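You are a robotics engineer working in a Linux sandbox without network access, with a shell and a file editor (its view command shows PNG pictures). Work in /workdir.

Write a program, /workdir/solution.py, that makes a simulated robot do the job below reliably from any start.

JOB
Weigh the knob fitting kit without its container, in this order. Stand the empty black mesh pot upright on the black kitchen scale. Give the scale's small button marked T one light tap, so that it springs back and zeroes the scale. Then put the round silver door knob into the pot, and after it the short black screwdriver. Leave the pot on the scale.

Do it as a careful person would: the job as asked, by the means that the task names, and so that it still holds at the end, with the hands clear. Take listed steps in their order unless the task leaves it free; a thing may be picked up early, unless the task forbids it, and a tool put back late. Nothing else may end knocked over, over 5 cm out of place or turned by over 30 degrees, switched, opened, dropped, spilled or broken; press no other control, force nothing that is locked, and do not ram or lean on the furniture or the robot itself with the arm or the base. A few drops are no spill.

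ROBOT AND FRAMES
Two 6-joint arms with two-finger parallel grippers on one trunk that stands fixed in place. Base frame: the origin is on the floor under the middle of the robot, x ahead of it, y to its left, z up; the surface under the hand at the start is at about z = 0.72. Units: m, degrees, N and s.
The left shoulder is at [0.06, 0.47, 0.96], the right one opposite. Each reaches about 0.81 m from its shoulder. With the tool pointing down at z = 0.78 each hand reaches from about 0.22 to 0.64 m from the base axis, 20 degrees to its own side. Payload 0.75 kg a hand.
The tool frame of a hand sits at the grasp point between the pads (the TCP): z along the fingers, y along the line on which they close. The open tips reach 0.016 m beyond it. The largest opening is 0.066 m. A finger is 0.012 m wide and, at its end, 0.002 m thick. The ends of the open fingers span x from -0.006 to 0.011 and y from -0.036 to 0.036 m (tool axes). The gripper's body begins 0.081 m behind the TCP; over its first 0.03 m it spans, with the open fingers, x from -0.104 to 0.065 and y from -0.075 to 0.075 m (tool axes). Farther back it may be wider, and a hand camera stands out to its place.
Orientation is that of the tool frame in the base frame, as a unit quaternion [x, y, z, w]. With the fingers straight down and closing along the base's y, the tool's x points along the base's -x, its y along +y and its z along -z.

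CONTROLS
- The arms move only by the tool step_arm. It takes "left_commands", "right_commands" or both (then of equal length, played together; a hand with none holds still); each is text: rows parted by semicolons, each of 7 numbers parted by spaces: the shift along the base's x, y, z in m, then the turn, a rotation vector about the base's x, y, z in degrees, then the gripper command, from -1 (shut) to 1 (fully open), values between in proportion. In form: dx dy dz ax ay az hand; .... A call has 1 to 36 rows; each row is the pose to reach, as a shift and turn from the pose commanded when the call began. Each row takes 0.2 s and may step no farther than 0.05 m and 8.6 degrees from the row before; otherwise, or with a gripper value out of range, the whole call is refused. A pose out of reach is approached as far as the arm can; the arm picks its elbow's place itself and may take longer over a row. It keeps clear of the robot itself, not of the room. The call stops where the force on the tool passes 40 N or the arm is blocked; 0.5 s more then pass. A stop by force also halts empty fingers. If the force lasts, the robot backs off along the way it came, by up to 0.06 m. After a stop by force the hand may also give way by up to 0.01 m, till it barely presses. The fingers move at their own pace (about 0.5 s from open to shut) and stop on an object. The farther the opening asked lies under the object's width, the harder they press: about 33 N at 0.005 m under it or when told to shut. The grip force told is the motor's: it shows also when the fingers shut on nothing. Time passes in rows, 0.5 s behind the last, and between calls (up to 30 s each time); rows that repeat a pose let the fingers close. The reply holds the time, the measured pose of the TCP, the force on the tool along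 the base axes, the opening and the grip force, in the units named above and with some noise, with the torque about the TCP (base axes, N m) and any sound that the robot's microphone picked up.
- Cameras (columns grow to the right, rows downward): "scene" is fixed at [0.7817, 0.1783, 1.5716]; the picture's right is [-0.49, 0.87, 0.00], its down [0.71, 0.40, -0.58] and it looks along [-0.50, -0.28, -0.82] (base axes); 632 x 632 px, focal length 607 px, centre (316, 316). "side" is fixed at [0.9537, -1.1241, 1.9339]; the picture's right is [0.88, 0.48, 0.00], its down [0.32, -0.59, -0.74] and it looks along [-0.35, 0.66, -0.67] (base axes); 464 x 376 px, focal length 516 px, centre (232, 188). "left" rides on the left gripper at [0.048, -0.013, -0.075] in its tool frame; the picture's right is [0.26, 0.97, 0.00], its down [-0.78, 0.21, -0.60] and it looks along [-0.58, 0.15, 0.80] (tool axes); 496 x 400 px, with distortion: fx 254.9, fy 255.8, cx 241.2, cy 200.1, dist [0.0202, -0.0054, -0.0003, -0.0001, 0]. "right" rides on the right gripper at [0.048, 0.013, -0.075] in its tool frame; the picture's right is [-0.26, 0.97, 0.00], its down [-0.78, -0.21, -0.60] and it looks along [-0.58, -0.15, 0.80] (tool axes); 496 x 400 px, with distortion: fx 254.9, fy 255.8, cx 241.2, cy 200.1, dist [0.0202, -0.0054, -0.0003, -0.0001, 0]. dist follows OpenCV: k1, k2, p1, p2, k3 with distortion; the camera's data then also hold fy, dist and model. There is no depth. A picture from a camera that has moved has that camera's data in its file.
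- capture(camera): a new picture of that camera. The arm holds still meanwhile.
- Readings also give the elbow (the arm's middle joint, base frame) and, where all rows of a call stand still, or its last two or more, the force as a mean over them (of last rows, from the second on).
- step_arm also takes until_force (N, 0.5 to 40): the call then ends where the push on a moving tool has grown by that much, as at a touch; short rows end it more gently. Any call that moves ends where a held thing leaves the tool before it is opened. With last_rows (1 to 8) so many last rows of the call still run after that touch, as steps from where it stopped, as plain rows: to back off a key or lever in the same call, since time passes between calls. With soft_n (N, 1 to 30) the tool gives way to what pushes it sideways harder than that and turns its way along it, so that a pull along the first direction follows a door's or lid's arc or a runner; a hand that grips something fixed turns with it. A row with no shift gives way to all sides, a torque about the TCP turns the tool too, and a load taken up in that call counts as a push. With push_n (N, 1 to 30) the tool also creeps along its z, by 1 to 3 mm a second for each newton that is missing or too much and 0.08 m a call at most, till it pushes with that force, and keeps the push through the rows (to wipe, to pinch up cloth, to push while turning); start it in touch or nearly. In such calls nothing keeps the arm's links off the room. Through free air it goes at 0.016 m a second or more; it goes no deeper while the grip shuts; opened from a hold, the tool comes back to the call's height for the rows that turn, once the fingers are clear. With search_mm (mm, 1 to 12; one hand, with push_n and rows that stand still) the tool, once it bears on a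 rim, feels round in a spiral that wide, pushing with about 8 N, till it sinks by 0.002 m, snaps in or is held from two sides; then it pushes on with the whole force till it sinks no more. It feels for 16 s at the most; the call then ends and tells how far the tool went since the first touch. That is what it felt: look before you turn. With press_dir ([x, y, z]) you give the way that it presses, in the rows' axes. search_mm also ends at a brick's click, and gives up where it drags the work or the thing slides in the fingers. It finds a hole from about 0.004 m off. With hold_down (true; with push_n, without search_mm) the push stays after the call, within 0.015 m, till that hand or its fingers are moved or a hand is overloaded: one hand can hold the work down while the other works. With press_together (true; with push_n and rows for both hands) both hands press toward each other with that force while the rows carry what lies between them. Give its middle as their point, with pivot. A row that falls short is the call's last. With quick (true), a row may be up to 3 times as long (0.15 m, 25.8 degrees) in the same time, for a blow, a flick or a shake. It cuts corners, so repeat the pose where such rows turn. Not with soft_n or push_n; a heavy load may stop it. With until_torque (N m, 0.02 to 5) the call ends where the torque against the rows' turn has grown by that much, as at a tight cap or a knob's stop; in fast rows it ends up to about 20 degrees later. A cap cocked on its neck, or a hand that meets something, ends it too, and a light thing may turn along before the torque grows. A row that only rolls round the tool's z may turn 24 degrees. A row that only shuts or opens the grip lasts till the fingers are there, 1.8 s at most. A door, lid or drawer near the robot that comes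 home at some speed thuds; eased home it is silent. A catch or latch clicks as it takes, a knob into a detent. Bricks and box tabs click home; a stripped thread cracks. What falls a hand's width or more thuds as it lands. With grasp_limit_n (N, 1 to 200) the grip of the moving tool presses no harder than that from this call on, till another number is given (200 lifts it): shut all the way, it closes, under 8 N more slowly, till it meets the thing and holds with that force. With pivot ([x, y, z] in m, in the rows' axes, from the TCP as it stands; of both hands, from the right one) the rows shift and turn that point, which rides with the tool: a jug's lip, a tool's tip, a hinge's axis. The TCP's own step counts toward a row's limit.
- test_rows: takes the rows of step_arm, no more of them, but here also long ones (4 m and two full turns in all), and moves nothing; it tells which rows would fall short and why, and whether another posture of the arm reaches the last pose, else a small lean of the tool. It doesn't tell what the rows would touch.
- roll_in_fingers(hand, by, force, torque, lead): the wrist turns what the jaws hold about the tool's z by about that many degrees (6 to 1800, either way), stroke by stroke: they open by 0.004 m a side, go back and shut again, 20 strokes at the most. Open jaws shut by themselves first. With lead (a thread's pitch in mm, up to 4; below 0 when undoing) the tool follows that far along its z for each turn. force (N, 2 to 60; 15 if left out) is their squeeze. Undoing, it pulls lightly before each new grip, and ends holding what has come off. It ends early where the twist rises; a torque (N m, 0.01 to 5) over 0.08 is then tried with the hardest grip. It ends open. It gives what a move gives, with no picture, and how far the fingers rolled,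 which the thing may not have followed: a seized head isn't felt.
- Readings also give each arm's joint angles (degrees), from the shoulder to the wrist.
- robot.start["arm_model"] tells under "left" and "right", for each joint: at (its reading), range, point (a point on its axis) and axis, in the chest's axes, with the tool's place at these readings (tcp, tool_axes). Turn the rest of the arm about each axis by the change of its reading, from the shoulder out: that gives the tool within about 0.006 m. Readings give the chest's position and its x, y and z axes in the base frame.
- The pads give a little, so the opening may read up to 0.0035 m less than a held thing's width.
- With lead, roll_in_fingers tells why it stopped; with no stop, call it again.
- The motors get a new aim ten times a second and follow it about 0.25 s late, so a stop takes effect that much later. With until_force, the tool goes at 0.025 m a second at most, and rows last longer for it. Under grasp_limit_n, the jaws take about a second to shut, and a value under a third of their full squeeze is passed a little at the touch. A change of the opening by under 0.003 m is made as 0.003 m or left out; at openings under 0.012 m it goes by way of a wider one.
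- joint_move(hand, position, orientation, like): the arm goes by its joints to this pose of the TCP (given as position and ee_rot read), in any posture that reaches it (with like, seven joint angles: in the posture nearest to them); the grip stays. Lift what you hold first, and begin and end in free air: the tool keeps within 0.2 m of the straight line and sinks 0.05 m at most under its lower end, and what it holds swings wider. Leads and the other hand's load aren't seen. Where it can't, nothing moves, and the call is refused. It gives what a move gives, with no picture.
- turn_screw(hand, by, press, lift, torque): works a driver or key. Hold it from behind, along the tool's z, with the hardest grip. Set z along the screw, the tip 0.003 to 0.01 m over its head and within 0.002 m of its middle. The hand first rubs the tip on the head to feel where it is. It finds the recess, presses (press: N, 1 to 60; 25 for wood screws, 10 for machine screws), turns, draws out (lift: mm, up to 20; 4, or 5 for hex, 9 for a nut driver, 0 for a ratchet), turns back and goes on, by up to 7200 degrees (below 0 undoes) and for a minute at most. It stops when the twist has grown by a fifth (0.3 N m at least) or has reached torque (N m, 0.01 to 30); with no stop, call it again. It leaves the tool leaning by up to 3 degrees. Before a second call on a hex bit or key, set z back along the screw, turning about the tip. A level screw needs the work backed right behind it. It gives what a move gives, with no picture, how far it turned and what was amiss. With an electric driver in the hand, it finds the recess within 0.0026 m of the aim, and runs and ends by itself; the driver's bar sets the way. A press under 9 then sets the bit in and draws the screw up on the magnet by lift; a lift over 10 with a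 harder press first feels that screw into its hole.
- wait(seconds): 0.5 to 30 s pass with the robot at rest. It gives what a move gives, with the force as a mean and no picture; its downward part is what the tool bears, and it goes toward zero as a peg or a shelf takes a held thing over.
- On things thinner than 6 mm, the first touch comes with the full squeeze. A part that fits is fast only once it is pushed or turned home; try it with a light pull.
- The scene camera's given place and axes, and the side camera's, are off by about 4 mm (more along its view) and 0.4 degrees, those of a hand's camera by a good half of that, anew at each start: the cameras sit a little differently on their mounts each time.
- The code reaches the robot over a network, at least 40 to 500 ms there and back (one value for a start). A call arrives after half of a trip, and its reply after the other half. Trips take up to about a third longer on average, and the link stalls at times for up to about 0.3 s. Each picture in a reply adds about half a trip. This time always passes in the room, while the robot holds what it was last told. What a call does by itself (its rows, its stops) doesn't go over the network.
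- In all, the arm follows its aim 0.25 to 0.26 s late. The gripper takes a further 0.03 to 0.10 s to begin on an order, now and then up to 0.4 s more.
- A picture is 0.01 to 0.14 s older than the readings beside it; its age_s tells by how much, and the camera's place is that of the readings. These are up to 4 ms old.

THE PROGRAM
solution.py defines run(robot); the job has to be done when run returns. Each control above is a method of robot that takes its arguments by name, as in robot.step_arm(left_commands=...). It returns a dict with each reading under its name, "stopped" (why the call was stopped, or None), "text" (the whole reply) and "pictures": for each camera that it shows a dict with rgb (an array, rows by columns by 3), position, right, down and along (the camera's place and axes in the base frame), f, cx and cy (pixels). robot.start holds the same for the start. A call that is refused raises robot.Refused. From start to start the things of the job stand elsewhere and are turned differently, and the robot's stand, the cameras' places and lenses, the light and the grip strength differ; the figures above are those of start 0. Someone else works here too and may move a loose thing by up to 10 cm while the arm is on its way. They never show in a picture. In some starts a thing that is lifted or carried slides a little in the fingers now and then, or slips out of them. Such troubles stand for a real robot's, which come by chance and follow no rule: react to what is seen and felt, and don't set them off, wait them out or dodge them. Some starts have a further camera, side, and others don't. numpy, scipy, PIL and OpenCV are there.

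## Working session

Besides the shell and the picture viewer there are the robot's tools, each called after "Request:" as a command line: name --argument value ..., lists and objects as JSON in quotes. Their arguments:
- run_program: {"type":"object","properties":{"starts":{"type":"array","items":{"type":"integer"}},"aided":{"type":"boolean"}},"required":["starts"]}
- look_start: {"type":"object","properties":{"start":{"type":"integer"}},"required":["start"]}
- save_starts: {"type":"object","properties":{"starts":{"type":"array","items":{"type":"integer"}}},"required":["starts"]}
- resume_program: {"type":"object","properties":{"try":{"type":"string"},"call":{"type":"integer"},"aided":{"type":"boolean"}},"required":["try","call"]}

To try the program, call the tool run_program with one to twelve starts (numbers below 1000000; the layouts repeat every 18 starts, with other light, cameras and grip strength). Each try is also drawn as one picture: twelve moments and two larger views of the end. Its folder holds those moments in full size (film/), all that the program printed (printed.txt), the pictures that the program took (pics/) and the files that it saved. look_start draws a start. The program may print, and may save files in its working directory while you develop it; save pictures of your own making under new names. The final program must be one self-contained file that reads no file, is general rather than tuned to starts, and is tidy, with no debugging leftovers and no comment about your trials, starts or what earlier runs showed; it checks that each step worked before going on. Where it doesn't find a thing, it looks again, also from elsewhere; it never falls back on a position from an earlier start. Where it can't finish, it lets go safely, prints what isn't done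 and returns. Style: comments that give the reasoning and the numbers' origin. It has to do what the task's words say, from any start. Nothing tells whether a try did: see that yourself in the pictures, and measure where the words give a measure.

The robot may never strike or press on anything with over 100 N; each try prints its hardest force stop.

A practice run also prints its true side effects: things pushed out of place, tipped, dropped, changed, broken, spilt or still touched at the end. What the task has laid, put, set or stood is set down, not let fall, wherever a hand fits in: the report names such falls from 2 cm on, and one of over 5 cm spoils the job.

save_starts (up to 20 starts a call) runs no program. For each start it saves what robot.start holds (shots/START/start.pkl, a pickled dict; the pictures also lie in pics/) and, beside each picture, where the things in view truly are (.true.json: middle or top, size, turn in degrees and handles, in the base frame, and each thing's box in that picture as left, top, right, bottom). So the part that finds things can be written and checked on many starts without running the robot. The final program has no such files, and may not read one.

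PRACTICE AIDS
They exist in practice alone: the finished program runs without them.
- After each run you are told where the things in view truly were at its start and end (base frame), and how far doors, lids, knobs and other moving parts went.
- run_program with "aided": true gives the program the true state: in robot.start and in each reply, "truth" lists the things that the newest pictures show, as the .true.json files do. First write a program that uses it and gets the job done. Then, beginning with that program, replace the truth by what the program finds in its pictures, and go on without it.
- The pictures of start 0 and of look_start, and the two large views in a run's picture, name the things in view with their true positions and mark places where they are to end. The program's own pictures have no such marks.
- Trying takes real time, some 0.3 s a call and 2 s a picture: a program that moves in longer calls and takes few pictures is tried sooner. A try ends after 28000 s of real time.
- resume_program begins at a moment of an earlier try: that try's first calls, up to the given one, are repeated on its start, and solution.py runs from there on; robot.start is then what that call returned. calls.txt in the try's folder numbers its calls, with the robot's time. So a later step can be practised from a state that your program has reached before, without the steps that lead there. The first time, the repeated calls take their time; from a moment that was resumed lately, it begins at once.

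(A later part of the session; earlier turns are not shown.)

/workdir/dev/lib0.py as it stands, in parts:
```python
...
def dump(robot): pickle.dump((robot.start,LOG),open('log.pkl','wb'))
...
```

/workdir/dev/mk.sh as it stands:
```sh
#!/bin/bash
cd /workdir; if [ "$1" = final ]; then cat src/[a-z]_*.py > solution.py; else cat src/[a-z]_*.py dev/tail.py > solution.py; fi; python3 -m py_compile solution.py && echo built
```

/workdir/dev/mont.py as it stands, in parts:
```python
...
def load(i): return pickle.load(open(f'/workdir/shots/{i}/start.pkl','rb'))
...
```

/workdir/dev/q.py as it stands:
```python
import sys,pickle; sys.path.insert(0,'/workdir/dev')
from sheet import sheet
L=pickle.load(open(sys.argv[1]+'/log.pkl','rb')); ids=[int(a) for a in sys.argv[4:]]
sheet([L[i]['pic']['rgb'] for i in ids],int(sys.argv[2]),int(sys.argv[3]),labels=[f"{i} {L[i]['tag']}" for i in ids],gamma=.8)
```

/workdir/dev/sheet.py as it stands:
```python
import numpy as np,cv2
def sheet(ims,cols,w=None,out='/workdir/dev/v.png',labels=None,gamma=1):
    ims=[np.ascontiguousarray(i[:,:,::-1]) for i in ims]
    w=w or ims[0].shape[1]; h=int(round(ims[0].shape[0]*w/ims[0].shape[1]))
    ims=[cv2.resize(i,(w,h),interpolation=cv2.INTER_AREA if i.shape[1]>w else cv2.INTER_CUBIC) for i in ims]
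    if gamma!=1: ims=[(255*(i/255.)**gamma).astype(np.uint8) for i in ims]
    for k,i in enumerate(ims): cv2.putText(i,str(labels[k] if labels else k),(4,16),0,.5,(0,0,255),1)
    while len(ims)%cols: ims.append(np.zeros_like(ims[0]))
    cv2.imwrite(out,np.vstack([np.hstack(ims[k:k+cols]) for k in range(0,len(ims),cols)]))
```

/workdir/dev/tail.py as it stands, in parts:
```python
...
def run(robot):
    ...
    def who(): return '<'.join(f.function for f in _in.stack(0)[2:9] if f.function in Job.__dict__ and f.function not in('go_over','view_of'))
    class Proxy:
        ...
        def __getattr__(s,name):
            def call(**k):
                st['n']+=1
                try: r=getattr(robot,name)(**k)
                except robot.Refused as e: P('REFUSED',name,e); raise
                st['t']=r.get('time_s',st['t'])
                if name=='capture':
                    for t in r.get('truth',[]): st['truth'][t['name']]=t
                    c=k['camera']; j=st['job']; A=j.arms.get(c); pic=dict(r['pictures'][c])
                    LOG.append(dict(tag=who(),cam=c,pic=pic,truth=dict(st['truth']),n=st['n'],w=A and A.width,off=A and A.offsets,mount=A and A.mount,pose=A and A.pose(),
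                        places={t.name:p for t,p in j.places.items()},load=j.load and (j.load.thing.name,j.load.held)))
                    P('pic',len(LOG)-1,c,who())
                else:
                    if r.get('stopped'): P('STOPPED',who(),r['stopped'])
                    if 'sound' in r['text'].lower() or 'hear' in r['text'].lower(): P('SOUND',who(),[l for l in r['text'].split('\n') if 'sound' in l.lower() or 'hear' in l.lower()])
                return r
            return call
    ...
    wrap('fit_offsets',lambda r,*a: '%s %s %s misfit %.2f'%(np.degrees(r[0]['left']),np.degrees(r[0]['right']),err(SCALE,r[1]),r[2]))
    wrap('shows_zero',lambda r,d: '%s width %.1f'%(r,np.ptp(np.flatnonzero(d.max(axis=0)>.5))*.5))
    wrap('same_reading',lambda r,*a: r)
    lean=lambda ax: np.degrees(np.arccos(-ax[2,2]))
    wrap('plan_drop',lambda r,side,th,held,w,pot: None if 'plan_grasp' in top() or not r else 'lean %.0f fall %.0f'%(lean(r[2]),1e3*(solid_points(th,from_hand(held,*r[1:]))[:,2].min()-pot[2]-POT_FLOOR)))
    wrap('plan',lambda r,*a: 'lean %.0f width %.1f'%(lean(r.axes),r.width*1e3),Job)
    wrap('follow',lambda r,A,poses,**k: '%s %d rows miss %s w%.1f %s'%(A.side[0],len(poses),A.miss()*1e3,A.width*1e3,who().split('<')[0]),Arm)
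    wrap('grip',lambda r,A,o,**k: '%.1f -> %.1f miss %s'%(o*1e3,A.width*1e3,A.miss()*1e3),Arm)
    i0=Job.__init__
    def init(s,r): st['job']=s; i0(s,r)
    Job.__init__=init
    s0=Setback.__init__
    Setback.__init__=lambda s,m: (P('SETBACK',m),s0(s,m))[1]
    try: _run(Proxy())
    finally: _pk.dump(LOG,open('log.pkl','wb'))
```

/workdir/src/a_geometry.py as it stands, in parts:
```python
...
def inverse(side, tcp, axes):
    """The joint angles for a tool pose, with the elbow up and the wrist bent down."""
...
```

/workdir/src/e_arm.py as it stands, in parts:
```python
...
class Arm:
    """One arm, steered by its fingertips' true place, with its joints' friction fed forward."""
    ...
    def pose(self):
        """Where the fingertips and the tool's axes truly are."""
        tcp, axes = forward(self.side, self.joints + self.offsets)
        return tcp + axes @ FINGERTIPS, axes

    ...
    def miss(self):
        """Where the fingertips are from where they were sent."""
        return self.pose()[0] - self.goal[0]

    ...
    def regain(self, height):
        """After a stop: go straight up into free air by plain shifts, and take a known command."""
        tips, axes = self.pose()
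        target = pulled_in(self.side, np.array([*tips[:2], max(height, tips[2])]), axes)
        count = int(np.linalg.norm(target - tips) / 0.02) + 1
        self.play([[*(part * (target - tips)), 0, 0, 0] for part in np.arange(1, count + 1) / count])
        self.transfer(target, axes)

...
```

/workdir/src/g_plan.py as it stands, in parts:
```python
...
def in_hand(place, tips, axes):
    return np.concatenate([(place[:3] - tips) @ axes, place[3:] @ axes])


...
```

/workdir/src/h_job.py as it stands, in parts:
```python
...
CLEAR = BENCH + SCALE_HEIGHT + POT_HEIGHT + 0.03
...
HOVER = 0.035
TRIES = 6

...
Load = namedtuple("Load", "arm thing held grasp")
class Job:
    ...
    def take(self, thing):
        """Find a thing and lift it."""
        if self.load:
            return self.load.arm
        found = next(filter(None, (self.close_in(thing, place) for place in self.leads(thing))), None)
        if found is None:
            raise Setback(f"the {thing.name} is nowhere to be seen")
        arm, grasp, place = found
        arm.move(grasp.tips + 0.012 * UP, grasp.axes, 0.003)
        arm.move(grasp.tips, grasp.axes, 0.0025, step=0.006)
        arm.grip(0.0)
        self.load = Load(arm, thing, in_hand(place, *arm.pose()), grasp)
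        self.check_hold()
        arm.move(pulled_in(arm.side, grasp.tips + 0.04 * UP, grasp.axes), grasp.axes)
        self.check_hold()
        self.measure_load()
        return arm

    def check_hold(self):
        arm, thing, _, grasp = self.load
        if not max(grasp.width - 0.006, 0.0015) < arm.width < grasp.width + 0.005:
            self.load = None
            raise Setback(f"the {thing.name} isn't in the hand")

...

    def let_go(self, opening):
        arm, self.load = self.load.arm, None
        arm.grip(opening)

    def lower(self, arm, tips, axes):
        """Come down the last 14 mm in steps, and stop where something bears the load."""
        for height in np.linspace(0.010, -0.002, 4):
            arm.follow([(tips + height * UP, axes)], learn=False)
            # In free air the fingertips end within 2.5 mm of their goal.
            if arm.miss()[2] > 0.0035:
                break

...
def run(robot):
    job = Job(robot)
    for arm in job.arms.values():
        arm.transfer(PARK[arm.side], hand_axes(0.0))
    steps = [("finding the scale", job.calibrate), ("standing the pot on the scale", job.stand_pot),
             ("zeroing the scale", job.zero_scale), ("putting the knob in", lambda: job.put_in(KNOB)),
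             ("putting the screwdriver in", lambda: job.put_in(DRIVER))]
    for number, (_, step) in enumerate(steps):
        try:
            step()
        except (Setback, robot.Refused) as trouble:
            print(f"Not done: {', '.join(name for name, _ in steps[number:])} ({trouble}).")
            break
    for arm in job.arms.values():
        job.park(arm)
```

Request:
run_program --starts '[1]' --aided true

```text
start 1: the program ran to its end; ended at 151 s after 97 calls; force stops 0; side effects: none; picture: runs/009_start1/film.png
truly, at the start (base frame, m): pen pot middle [0.447, -0.16, 0.769], turned 10.0 degrees; kitchen scale pan top [0.468, 0.0, 0.738], turned -90.0 degrees; kitchen scale tare button middle [0.364, -0.055, 0.739], slid to -0.0 (shut 0.0, open 0.002); spare door knob middle [0.358, 0.274, 0.734], turned -78.0 degrees; stubby screwdriver middle [0.496, 0.202, 0.736], turned 42.0 degrees; kitchen scale middle [0.45, 0.0, 0.729], turned -90.0 degrees
truly, at the end (base frame, m): pen pot middle [0.453, 0.018, 0.787], turned -12.0 degrees; kitchen scale pan top [0.468, 0.0, 0.738], turned -90.0 degrees; kitchen scale tare button middle [0.364, -0.055, 0.739], slid to -0.0 (shut 0.0, open 0.002); spare door knob middle [0.454, 0.013, 0.756], turned -93.0 degrees; stubby screwdriver middle [0.544, 0.261, 0.736], turned 58.0 degrees; screwdriver battery middle [0.671, 0.41, 0.741], turned 8.0 degrees; cordless screwdriver middle [0.661, 0.486, 0.741], turned 8.0 degrees
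truly, parts that move: kitchen scale tare button slides from 0 (shut) to 2 (open) mm: -0 at the start, -0 to -0 on the way, -0 at the end; screwdriver bit holder turns from 0 (shut) to 360 (open) degrees: 0 at the start, 0 to 0 on the way, 0 at the end; screwdriver reverse button slides from 0 (shut) to 3 (open) mm: -0 at the start, -0 to -0 on the way, -0 at the end; screwdriver forward button slides from 0 (shut) to 3 (open) mm: -0 at the start, -0 to -0 on the way, -0 at the end; left door release clip turns from 0 (shut) to 16 (open) degrees: -0 at the start, -0 to -0 on the way, -0 at the end
Not done: putting the screwdriver in (the left arm was stopped: stopped in row 5 (left hand): the held thing left the tool; the commanded pose is now the measured one).
```

```bash
cd /workdir; cat runs/009_start1/o.txt
```

```text
  3   3.7 pic 0 scene leads<calibrate
  4   3.7 pic 1 side leads<calibrate
  4   3.7     search scale s1.00 [-4.5 -8.2  2.3] a0 tilt0 | s0.63 [-10.8 -13.1  -3. ] a180 tilt0 | s0.37 [-31.7 -19.   -0. ] a90 tilt0 (0.6s)
  4   3.7     search scale s0.82 [-6.2 -2.1 -0.1] a0 tilt0 | s0.56 [-177.2  -10.     0.4] a175 tilt0 | s0.45 [  1.5 -26.5  -0.7] a90 tilt0 (0.9s)
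  5   7.3     grip 66.0 -> 66.0 miss [ 0.4 -1.1 -0.7] 
  6   7.3 pic 2 left study_scale<calibrate
  7  11.2     follow l 13 rows miss [-1.8  3.3 -4.9] w66.0 travel 
  8  11.2 pic 3 left study_scale<calibrate
  9  14.8     follow l 12 rows miss [ 0.6 -3.4  2.3] w66.0 travel 
 10  14.8 pic 4 left study_scale<calibrate
 10  14.8     fit_mount [-1.1 -1.  -0.6] 0.83 
 11  16.8     grip 66.0 -> 66.0 miss [ 0.6  0.3 -0.7] 
 12  16.8 pic 5 right study_scale<calibrate
 13  20.4     follow l 12 rows miss [0.8 0.4 5.1] w66.0 park 
 14  23.6     follow r 12 rows miss [ 2.1  4.  -3.5] w66.0 travel 
 15  23.6 pic 6 right study_scale<calibrate
 16  27.3     follow r 12 rows miss [-1.6  0.3  2.5] w66.0 travel 
 17  27.3 pic 7 right study_scale<calibrate
 17  27.3     fit_mount [-0.6 -1.4  0.8] 0.82 
 17  27.3     fit_offsets [-0.7  0.  -0.2  3.3  2.2 -2.5] [ 0.3 -0.3  0.4  0.6 -0.8 -0.3] [-4.4  4.5  2.3] a1 tilt0 misfit 0.32 
 18  31.3     follow r 12 rows miss [-0.8  1.7 -0. ] w66.0 park 
 19  31.3 pic 8 scene leads<take<stand_pot
 20  31.3 pic 9 side leads<take<stand_pot
 20  31.3     search pot s0.99 [ -0.4 -14.7  -0.7] a0 tilt0 | s0.13 [-168.5  249.4   -1.7] a0 tilt0 | s0.12 [-167.9  289.4   -1.7] a0 tilt0 
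 20  31.3     search pot s0.89 [-2.3 -6.7 -2.7] a0 tilt0 | s0.17 [220.7 564.   -2.2] a0 tilt0 | s0.16 [-162.9  136.5   -2.3] a0 tilt0 
 21  35.7     follow r 9 rows miss [-1.4 -1.6 -0.8] w66.0 travel 
 22  35.7 pic 10 right close_in<take<stand_pot
 22  35.7     refine pot s0.67 v0.86 [ 2.1 -0.1 -1.1] a0 tilt0 
 22  35.7     plan lean 15 width 3.0 
 23  38.6     follow r 8 rows miss [ 1.6 -2.2  2.1] w31.9 travel 
 24  38.6 pic 11 right close_in<take<stand_pot
 24  38.6     refine pot s0.64 v0.57 [ 3.4  0.8 -3.8] a0 tilt0 
 25  40.7     follow r 3 rows miss [0.8 0.2 0.4] w31.9 take 
 26  42.1     follow r 3 rows miss [ 0.9  0.2 -0.3] w31.9 take 
 27  43.5     grip 0.0 -> 4.0 miss [-0.3 -0.4 -1.9] 
 28  45.1     follow r 4 rows miss [-2.6 -2.4 -8.7] w4.0 take 
 29  45.1 pic 12 right measure_load<take<stand_pot
 29  45.1     refine pot s0.26 v0.33 [ 4.1  1.5 -3.5] a1 tilt2 
 30  49.7     follow r 16 rows miss [-1.3  1.8  2.8] w4.0 travel 
 31  49.7 pic 13 right stand_pot
 31  49.7     refine scale s0.33 v0.24 [-0.2  0.5 -0.1] a1 tilt0 
 32  49.7 pic 14 right measure_load<stand_pot
 32  49.7     refine pot s0.20 v0.32 [ 0.8  2.3 -2.6] a1 tilt0 
 33  52.0     follow r 2 rows miss [0.3 0.2 0.3] w4.0 stand_pot 
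 34  53.0     follow r 1 rows miss [0.6 0.2 1.3] w4.0 lower 
 35  54.1     follow r 1 rows miss [-0.5 -1.1 -3.1] w4.0 lower 
 36  55.1     follow r 1 rows miss [-0.2 -0.8 -1.2] w4.0 lower 
 37  56.1     follow r 1 rows miss [ 0.1 -0.2 -0.4] w4.0 lower 
 38  58.0     grip 32.0 -> 31.9 miss [ 0.1  0.3 -0.2] 
 39  59.5     follow r 4 rows miss [-0.7 -2.3 -5.8] w31.9 stand_pot 
 40  59.5 pic 15 right stand_pot
 40  59.5     refine pot s0.53 v0.58 [-0.4  0.2  0.2] a0 tilt0 
 41  62.7     follow r 9 rows miss [-0.3 -2.3 -2.4] w66.0 travel 
 42  62.7 pic 16 right inspect<stand_pot
 42  62.7     refine scale s0.98 v0.91 [ 0.9  0.2 -0.2] a1 tilt0 
 42  62.7     refine pot s0.37 v1.00 [ 0.5  0.3 -0.2] a0 tilt0 
 42  62.7     shows_zero False width 48.0 
 43  66.9     follow r 14 rows miss [1.3 2.6 4.5] w0.0 travel 
 44  67.9     follow r 1 rows miss [1.4 0.2 1.8] w0.0 travel 
 45  67.9 pic 17 right zero_scale
 45  67.9     refine scale s0.85 v0.52 [-0.5  2.6 -0. ] a1 tilt0 
 46  70.0     follow r 4 rows miss [2.8 3.  4. ] w0.0 zero_scale 
 47  71.0     follow r 1 rows miss [-0.2 -1.9 -1. ] w0.0 zero_scale 
 48  72.0     follow r 1 rows miss [-1.4 -1.9 -2.7] w0.0 zero_scale 
 49  73.2     follow r 1 rows miss [-1.   1.2 -1.5] w0.0 zero_scale 
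 50  74.2     follow r 1 rows miss [-0.5  0.5 -0.8] w0.0 zero_scale 
 51  76.4 SOUND zero_scale ['heard: click']
 51  76.4     follow r 7 rows miss [-1.9 -0.8 -0.5] w0.0 zero_scale 
 52  80.2     follow r 15 rows miss [-0.4  2.1 -1.2] w66.0 travel 
 53  80.2 pic 18 right inspect<zero_scale
 53  80.2     refine scale s0.98 v0.90 [ 0.9  0.5 -0.5] a1 tilt0 
 53  80.2     refine pot s0.37 v1.00 [ 0.4  0.4 -0.2] a0 tilt0 
 53  80.2     shows_zero True width 29.0 
 54  84.2     follow r 13 rows miss [0.9 1.8 3.1] w66.0 park 
 55  84.2 pic 19 scene leads<take<put_in
 56  84.2 pic 20 side leads<take<put_in
 56  84.2     search knob s0.77 [ -2.5 -10.4  -2.5] a0 tilt0 | s0.24 [219.1 -30.9  -2.3] a0 tilt0 | s0.20 [   1.7 -326.    -2.2] a0 tilt0 (0.6s)
 56  84.2     search knob s0.48 [279.  172.6  -2.3] a0 tilt0 | s0.47 [-3.8 -8.  -2.3] a0 tilt0 | s0.35 [294.9 145.9  -2.3] a0 tilt0 
 57  89.1     follow l 8 rows miss [ 0.  -0.7 -1.7] w66.0 travel 
 58  89.1 pic 21 left close_in<take<put_in
 58  89.1     refine knob s0.79 v1.00 [-0.8 -0.8 -2.9] a0 tilt0 
 58  89.1     plan lean 0 width 15.8 
 59  92.7     follow l 9 rows miss [-1.7 -0.3  0.6] w34.1 travel 
 60  92.7 pic 22 left close_in<take<put_in
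 60  92.7     refine knob s0.73 v1.00 [-1.8 -0.6 -0.8] a0 tilt0 
 61  94.4     follow l 2 rows miss [ 0.2  0.3 -0.8] w34.1 take 
 62  95.8     follow l 3 rows miss [-0.1  1.6 -1.2] w34.1 take 
 63  97.2     grip 0.0 -> 14.3 miss [ 0.9  1.8 -1.6] 
 64  98.8     follow l 4 rows miss [ 0.7 -0.1  1.6] w14.3 take 
 65  98.8 pic 23 left measure_load<take<put_in
 65  98.8     refine knob s0.75 v0.46 [-1.8  0.2  0.2] a3 tilt0 
 65  98.8     plan_drop lean 6 fall 38 
 66 103.3     follow l 15 rows miss [ 2.  -0.3 -6.2] w14.3 travel 
 67 104.3     follow l 1 rows miss [  0.7  -0.3 -14.8] w14.3 travel 
 68 105.3     follow l 1 rows miss [-0.5  0.9 -8.4] w14.3 travel 
 69 106.5     follow l 1 rows miss [ 0.2 -0.5  1.5] w14.3 travel 
 70 106.5 pic 24 left put_in
 70 106.5     refine pot s0.08 v0.75 [-0.9  9.6  2.2] a0 tilt0 
 71 106.5 pic 25 left measure_load<put_in
 71 106.5     refine knob s0.16 v0.53 [ 0.4 -1.7 -1.3] a6 tilt6 
 72 109.6     follow l 6 rows miss [ 0.2 -0.6  5.1] w14.3 put_in 
 73 110.6     follow l 1 rows miss [-0.4 -0.3  2. ] w14.3 put_in 
 74 112.0     follow l 3 rows miss [ 0.8 -0.2 -1.4] w14.3 put_in 
 75 112.0 pic 26 left put_in
 76 113.7     grip 19.3 -> 19.4 miss [ 1.2  0.6 -4.3] 
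 77 113.7 pic 27 left put_in
 78 116.3     follow l 7 rows miss [0.2 0.2 1.2] w19.4 put_in 
 79 118.5     follow l 7 rows miss [ 0.4  1.5 -0.3] w66.0 travel 
 80 118.5 pic 28 left inspect<put_in
 80 118.5     refine scale s0.89 v0.93 [-0.1 -0.2 -0.3] a1 tilt0 
 80 118.5     refine pot s0.16 v1.00 [-0.4  0.7 -0. ] a0 tilt0 
 80 118.5     same_reading False 
 81 122.6     follow l 13 rows miss [ 1.  -2.7  5.2] w66.0 park 
 82 122.6 pic 29 scene leads<take<put_in
 83 122.6 pic 30 side leads<take<put_in
 83 122.6     search screwdriver s0.76 [ 1.8 -8.9 -1.8] a2 tilt0 | s0.72 [-118.4 -137.3   -2.1] a150 tilt0 | s0.65 [-118.2 -249.6   -2. ] a66 tilt0 (1.5s)
 83 122.6     search screwdriver s0.80 [ 4.4 -3.9 -2. ] a8 tilt0 | s0.67 [  43.5 -138.2   -2.3] a113 tilt0 | s0.50 [ 13.9 -21.2  -2.1] a11 tilt0 (1.4s)
 84 129.2     follow l 10 rows miss [1.1 1.4 0. ] w66.0 travel 
 85 129.2 pic 31 left close_in<take<put_in
 85 129.2     refine screwdriver s0.88 v1.00 [ 1.  -0.7 -4.4] a4 tilt0 
 85 129.2     plan lean 15 width 5.6 
 86 134.5     follow l 18 rows miss [ 1.3  2.2 -2.4] w26.0 travel 
 87 134.5 pic 32 left close_in<take<put_in
 87 134.5     refine screwdriver s0.79 v0.81 [-1.2 -0.1 -3. ] a1 tilt0 
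 88 136.4     follow l 2 rows miss [-0.9  1.4 -0. ] w26.0 take 
 89 137.8     follow l 3 rows miss [ 0.3 -0.2 -0. ] w26.0 take 
 90 139.2     grip 0.0 -> 5.1 miss [ 1.2 -0.7 -0. ] 
 91 140.9     follow l 4 rows miss [-3.8  2.7 -8.9] w5.1 take 
 92 141.8     follow l 1 rows miss [-3.2  1.1 -2.1] w5.1 take 
 93 141.8 pic 33 left measure_load<take<put_in
 93 141.8     refine screwdriver s0.34 v0.29 [-2.   0.8 -2.5] a3 tilt2 
 93 141.8     plan_drop lean 45 fall 12 
 94 144.6 STOPPED travel<put_in stopped in row 5 (left hand): the held thing left the tool; the commanded pose is now the measured one
 94 144.6 SETBACK the left arm was stopped: stopped in row 5 (left hand): the held thing left the tool; the commanded pose is now the measured one
 97 150.4     follow l 12 rows miss [ 1.1 -1.4  7.1] w0.0 park 
```

View /workdir/runs/009_start1/film.png

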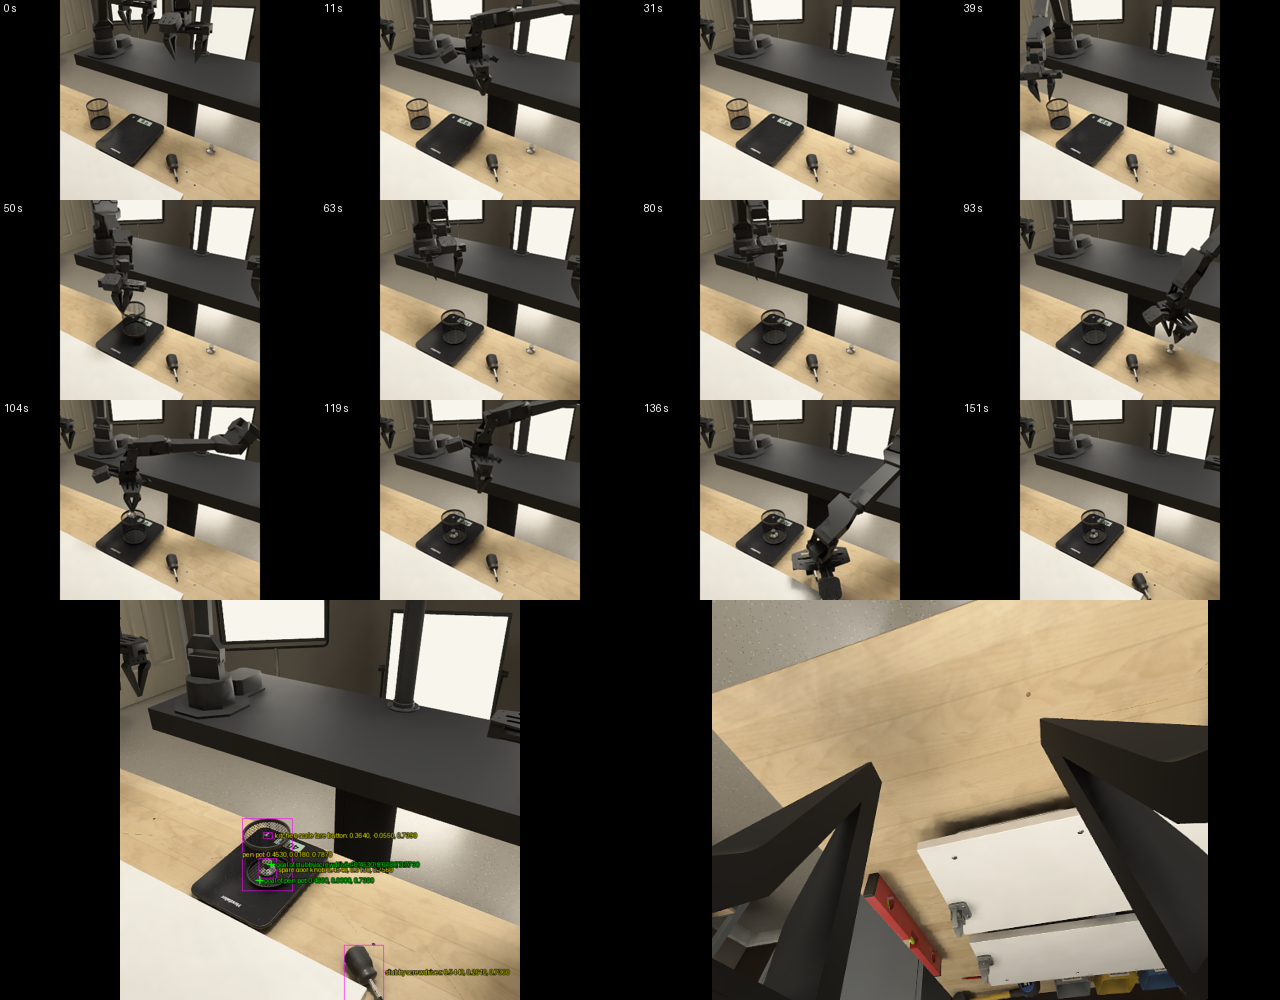

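```bash
cd /workdir; python3 dev/q.py runs/009_start1 4 430 11 12 13 15 16 17 22 23 24 26 27 28 31 32 33 18
```

```text
(no output)
```

View /workdir/dev/v.png

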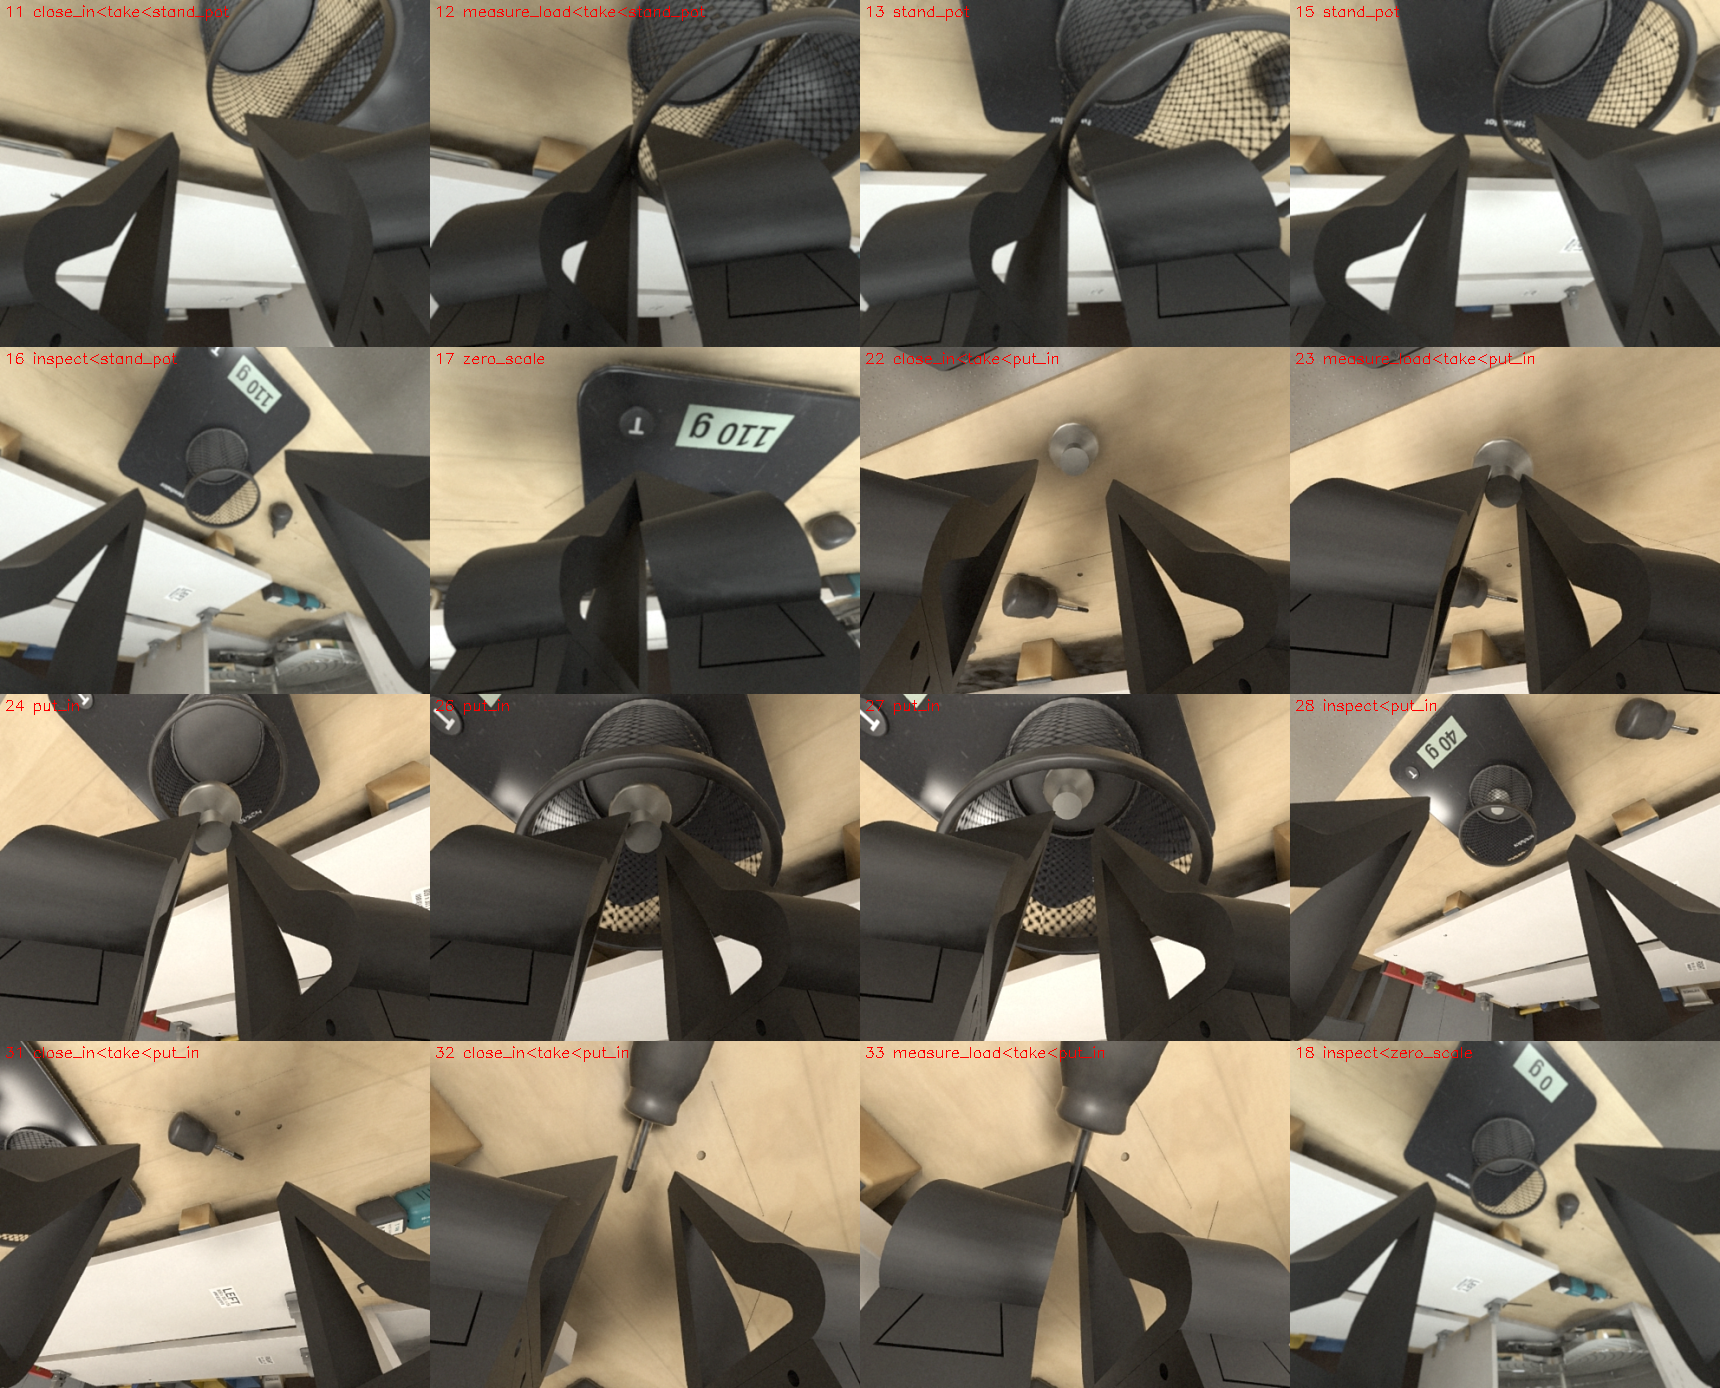

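```bash
cd /workdir; python3 - <<'E'
def sub(f,a,b):
    s=open(f).read(); assert s.count(a)==1,(f,a,s.count(a)); open(f,'w').write(s.replace(a,b))
f='src/h_job.py'
sub(f,'''        self.load = Load(arm, thing, in_hand(place, *arm.pose()), grasp)
''','''        self.load = Load(arm, thing, in_hand(place, *arm.pose()), grasp)
        del self.places[thing]
''')
sub(f,'''    def let_go(self''','''    def attempt(self, step):
        """Try a step until it has worked; tells what kept it from working, or None."""
        for _ in range(TRIES):
            try:
                for arm in self.arms.values():
                    if arm.command is None:
                        arm.regain(CLEAR + 0.07)
                return step()
            except (Setback, self.robot.Refused) as setback:
                trouble = str(setback)
        return trouble

    def let_go(self''')
sub(f,'''        if self.load:
            return self.load.arm
''','''        if self.load:
            self.check_hold()
            return self.load.arm
''')
sub(f,'''        try:
            step()
        except (Setback, robot.Refused) as trouble:
''','''        trouble = job.attempt(step)
        if trouble:
''')
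sub(f,"TRIES = 6","TRIES = 5")
f='dev/tail.py'
sub(f,"    i0=Job.__init__","""    JL=[]; c0=Arm.commands_for; f0=Arm.follow
    def cf(A,poses):
        r=c0(A,poses); A._way=r[1]; return r
    def ff(A,poses,**k):
        q0=A.joints.copy(); cq0=inverse(A.side,*A.command); lag=A.lag.copy(); f0(A,poses,**k); j=st['job']
        JL.append(dict(side=A.side,q0=q0,c0=cq0,q=A.joints.copy(),c=inverse(A.side,*A.command),way=A._way,lag=lag,rows=len(poses),miss=A.miss(),load=j.load and j.load.arm is A and j.load.thing.name,who=who(),n=st['n']))
    Arm.commands_for=cf; Arm.follow=ff
    i0=Job.__init__""")
sub(f,"finally: _pk.dump(LOG,open('log.pkl','wb'))","finally: _pk.dump(LOG,open('log.pkl','wb')); _pk.dump(JL,open('joints.pkl','wb'))")
sub(f,"""[l for l in r['text'].split('\\n') if 'sound' in l.lower() or 'hear' in l.lower()])""","""[l for l in r['text'].split('\\n') if 'sound' in l.lower() or 'hear' in l.lower()],[k for k in r if 'hear' in k or 'sound' in k],r.get('heard'))""")
E
dev/mk.sh
```

```text
built
```

Request:
run_program --starts '[0,1,2,3,4,5]' --aided true

```text
start 0: the program ran to its end; ended at 184 s after 122 calls; force stops 0; side effects: none; picture: runs/010_start0/film.png
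truly, at the start (base frame, m): pen pot middle [0.513, -0.312, 0.769], turned -76.0 degrees; kitchen scale pan top [0.468, -0.1, 0.738], turned -90.0 degrees; kitchen scale tare button middle [0.364, -0.155, 0.739], slid to -0.0 (shut 0.0, open 0.002); spare door knob middle [0.522, 0.129, 0.734], turned 123.0 degrees; stubby screwdriver middle [0.395, 0.149, 0.736], turned -160.0 degrees; kitchen scale middle [0.45, -0.1, 0.729], turned -90.0 degrees
truly, at the end (base frame, m): pen pot middle [0.452, -0.077, 0.787], turned -60.0 degrees; kitchen scale pan top [0.468, -0.1, 0.738], turned -90.0 degrees; kitchen scale tare button middle [0.364, -0.155, 0.739], slid to -0.0 (shut 0.0, open 0.002); spare door knob middle [0.437, -0.09, 0.756], turned 131.0 degrees; stubby screwdriver middle [0.455, -0.079, 0.786], turned -94.0 degrees; cordless screwdriver middle [0.661, 0.386, 0.741], turned 8.0 degrees; screwdriver battery middle [0.671, 0.31, 0.741], turned 8.0 degrees; kitchen scale middle [0.45, -0.1, 0.729], turned -90.0 degrees; sponge middle [0.45, 0.74, 0.736]
truly, parts that move: kitchen scale tare button slides from 0 (shut) to 2 (open) mm: -0 at the start, -0 to -0 on the way, -0 at the end; screwdriver bit holder turns from 0 (shut) to 360 (open) degrees: 0 at the start, 0 to 0 on the way, 0 at the end; screwdriver forward button slides from 0 (shut) to 3 (open) mm: -0 at the start, -0 to -0 on the way, -0 at the end; screwdriver reverse button slides from 0 (shut) to 3 (open) mm: -0 at the start, -0 to -0 on the way, -0 at the end; left door release clip turns from 0 (shut) to 16 (open) degrees: -0 at the start, -0 to -0 on the way, -0 at the end

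start 1: the program ran to its end; ended at 163 s after 99 calls; force stops 0; side effects: none; picture: runs/010_start1/film.png
truly, at the start (base frame, m): pen pot middle [0.447, -0.16, 0.769], turned 10.0 degrees; kitchen scale pan top [0.468, 0.0, 0.738], turned -90.0 degrees; kitchen scale tare button middle [0.364, -0.055, 0.739], slid to -0.0 (shut 0.0, open 0.002); spare door knob middle [0.358, 0.274, 0.734], turned -78.0 degrees; stubby screwdriver middle [0.496, 0.202, 0.736], turned 42.0 degrees; kitchen scale middle [0.45, 0.0, 0.729], turned -90.0 degrees
truly, at the end (base frame, m): pen pot middle [0.453, 0.015, 0.787], turned -25.0 degrees; kitchen scale pan top [0.468, 0.0, 0.738], turned -90.0 degrees; kitchen scale tare button middle [0.364, -0.055, 0.739], slid to -0.0 (shut 0.0, open 0.002); spare door knob middle [0.472, 0.007, 0.756], turned -90.0 degrees; stubby screwdriver middle [0.445, 0.013, 0.787], turned -104.0 degrees; screwdriver battery middle [0.671, 0.41, 0.741], turned 8.0 degrees; cordless screwdriver middle [0.661, 0.486, 0.741], turned 8.0 degrees
truly, parts that move: kitchen scale tare button slides from 0 (shut) to 2 (open) mm: -0 at the start, -0 to -0 on the way, -0 at the end; screwdriver bit holder turns from 0 (shut) to 360 (open) degrees: 0 at the start, 0 to 0 on the way, 0 at the end; screwdriver reverse button slides from 0 (shut) to 3 (open) mm: -0 at the start, -0 to -0 on the way, -0 at the end; screwdriver forward button slides from 0 (shut) to 3 (open) mm: -0 at the start, -0 to -0 on the way, -0 at the end; left door release clip turns from 0 (shut) to 16 (open) degrees: -0 at the start, -0 to -0 on the way, -0 at the end

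start 2: the program ran to its end; ended at 146 s after 100 calls; force stops 3, the hardest at 40 N; side effects: none; picture: runs/010_start2/film.png
truly, at the start (base frame, m): pen pot middle [0.391, -0.299, 0.769], turned -30.0 degrees; kitchen scale pan top [0.468, -0.1, 0.738], turned -90.0 degrees; kitchen scale tare button middle [0.364, -0.155, 0.739], slid to -0.0 (shut 0.0, open 0.002); spare door knob middle [0.396, 0.099, 0.734], turned -78.0 degrees; stubby screwdriver middle [0.498, 0.168, 0.736], turned -100.0 degrees; kitchen scale middle [0.45, -0.1, 0.729], turned -90.0 degrees
truly, at the end (base frame, m): pen pot middle [0.455, -0.082, 0.787], turned -11.0 degrees; kitchen scale pan top [0.468, -0.1, 0.738], turned -90.0 degrees; kitchen scale tare button middle [0.364, -0.155, 0.739], slid to -0.0 (shut 0.0, open 0.002); spare door knob middle [0.463, -0.098, 0.756], turned -133.0 degrees; stubby screwdriver middle [0.517, 0.08, 0.734], turned -97.0 degrees; kitchen scale middle [0.45, -0.1, 0.729], turned -90.0 degrees
truly, parts that move: kitchen scale tare button slides from 0 (shut) to 2 (open) mm: -0 at the start, -0 to -0 on the way, -0 at the end; screwdriver bit holder turns from 0 (shut) to 360 (open) degrees: 0 at the start, 0 to 0 on the way, 0 at the end; screwdriver forward button slides from 0 (shut) to 3 (open) mm: -0 at the start, -0 to -0 on the way, -0 at the end; screwdriver reverse button slides from 0 (shut) to 3 (open) mm: -0 at the start, -0 to -0 on the way, -0 at the end
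Not done: putting the screwdriver in (the left arm was stopped: stopped in row 3 (left hand): the force on the tool passed its limit at 40 N (the readings are from after the stop); the commanded pose is now the measured one).

start 3: the program ran to its end; ended at 301 s after 163 calls; force stops 0; side effects: none; picture: runs/010_start3/film.png
truly, at the start (base frame, m): pen pot middle [0.445, -0.189, 0.769], turned -102.0 degrees; kitchen scale pan top [0.468, 0.0, 0.738], turned -90.0 degrees; kitchen scale tare button middle [0.364, -0.055, 0.739], slid to -0.0 (shut 0.0, open 0.002); spare door knob middle [0.361, 0.203, 0.734], turned 148.0 degrees; stubby screwdriver middle [0.416, 0.304, 0.736], turned -123.0 degrees; kitchen scale middle [0.45, 0.0, 0.729], turned -90.0 degrees; left door panel middle [0.746, -0.125, 0.78], turned 1.0 degrees
truly, at the end (base frame, m): pen pot middle [0.447, 0.021, 0.787], turned -114.0 degrees; kitchen scale pan top [0.468, 0.0, 0.738], turned -90.0 degrees; kitchen scale tare button middle [0.364, -0.055, 0.739], slid to -0.0 (shut 0.0, open 0.002); spare door knob middle [0.442, 0.021, 0.756], turned 178.0 degrees; stubby screwdriver middle [0.449, 0.016, 0.813], turned -76.0 degrees; screwdriver reverse button middle [0.657, 0.508, 0.763], slid to -0.0 (shut 0.0, open 0.003); screwdriver battery middle [0.671, 0.41, 0.741], turned 8.0 degrees; cordless screwdriver middle [0.661, 0.486, 0.741], turned 8.0 degrees
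truly, parts that move: kitchen scale tare button slides from 0 (shut) to 2 (open) mm: -0 at the start, -0 to -0 on the way, -0 at the end; screwdriver reverse button slides from 0 (shut) to 3 (open) mm: -0 at the start, -0 to -0 on the way, -0 at the end; screwdriver bit holder turns from 0 (shut) to 360 (open) degrees: 0 at the start, 0 to 0 on the way, 0 at the end; screwdriver forward button slides from 0 (shut) to 3 (open) mm: -0 at the start, -0 to -0 on the way, -0 at the end; left door release clip turns from 0 (shut) to 16 (open) degrees: -0 at the start, -0 to -0 on the way, -0 at the end

start 4: the program ran to its end; ended at 180 s after 97 calls; force stops 0; side effects: none; picture: runs/010_start4/film.png
truly, at the start (base frame, m): pen pot middle [0.549, -0.177, 0.769], turned -118.0 degrees; kitchen scale pan top [0.518, 0.0, 0.738], turned -90.0 degrees; kitchen scale tare button middle [0.414, -0.055, 0.739], slid to -0.0 (shut 0.0, open 0.002); spare door knob middle [0.496, 0.216, 0.734], turned 30.0 degrees; stubby screwdriver middle [0.572, 0.288, 0.736], turned -178.0 degrees; kitchen scale middle [0.5, 0.0, 0.729], turned -90.0 degrees
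truly, at the end (base frame, m): pen pot middle [0.501, 0.012, 0.787], turned -146.0 degrees; kitchen scale pan top [0.518, 0.0, 0.738], turned -90.0 degrees; kitchen scale tare button middle [0.414, -0.055, 0.739], slid to -0.0 (shut 0.0, open 0.002); spare door knob middle [0.511, 0.001, 0.756], turned 61.0 degrees; stubby screwdriver middle [0.497, 0.01, 0.786], turned -83.0 degrees; screwdriver reverse button middle [0.707, 0.509, 0.763], slid to -0.0 (shut 0.0, open 0.003); screwdriver forward button middle [0.704, 0.53, 0.763], slid to -0.0 (shut 0.0, open 0.003); cordless screwdriver middle [0.71, 0.486, 0.741], turned 8.0 degrees; screwdriver battery middle [0.721, 0.41, 0.741], turned 8.0 degrees
truly, parts that move: kitchen scale tare button slides from 0 (shut) to 2 (open) mm: -0 at the start, -0 to -0 on the way, -0 at the end; screwdriver reverse button slides from 0 (shut) to 3 (open) mm: -0 at the start, -0 to -0 on the way, -0 at the end; screwdriver forward button slides from 0 (shut) to 3 (open) mm: -0 at the start, -0 to -0 on the way, -0 at the end; screwdriver bit holder turns from 0 (shut) to 360 (open) degrees: 0 at the start, 0 to 0 on the way, 0 at the end; left door release clip turns from 0 (shut) to 16 (open) degrees: -0 at the start, -0 to -0 on the way, -0 at the end

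start 5: the program ran to its end; ended at 194 s after 108 calls; force stops 0; side effects: none; picture: runs/010_start5/film.png
truly, at the start (base frame, m): pen pot middle [0.564, -0.327, 0.769], turned 130.0 degrees; kitchen scale pan top [0.518, -0.05, 0.738], turned -90.0 degrees; kitchen scale tare button middle [0.414, -0.105, 0.739], slid to -0.0 (shut 0.0, open 0.002); spare door knob middle [0.517, 0.239, 0.734], turned 33.0 degrees; stubby screwdriver middle [0.571, 0.125, 0.736], turned 72.0 degrees; kitchen scale middle [0.5, -0.05, 0.729], turned -90.0 degrees
truly, at the end (base frame, m): pen pot middle [0.5, -0.033, 0.787], turned 105.0 degrees; kitchen scale pan top [0.518, -0.05, 0.738], turned -90.0 degrees; kitchen scale tare button middle [0.414, -0.105, 0.739], slid to -0.0 (shut 0.0, open 0.002); spare door knob middle [0.509, -0.049, 0.756], turned -39.0 degrees; stubby screwdriver middle [0.502, -0.035, 0.786], turned -77.0 degrees; cordless screwdriver middle [0.711, 0.436, 0.741], turned 8.0 degrees; screwdriver battery middle [0.721, 0.36, 0.741], turned 8.0 degrees
truly, parts that move: kitchen scale tare button slides from 0 (shut) to 2 (open) mm: -0 at the start, -0 to -0 on the way, -0 at the end; screwdriver reverse button slides from 0 (shut) to 3 (open) mm: -0 at the start, -0 to -0 on the way, -0 at the end; screwdriver forward button slides from 0 (shut) to 3 (open) mm: -0 at the start, -0 to -0 on the way, -0 at the end; screwdriver bit holder turns from 0 (shut) to 360 (open) degrees: 0 at the start, 0 to 0 on the way, 0 at the end; left door release clip turns from 0 (shut) to 16 (open) degrees: -0 at the start, -0 to -0 on the way, -0 at the end
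```

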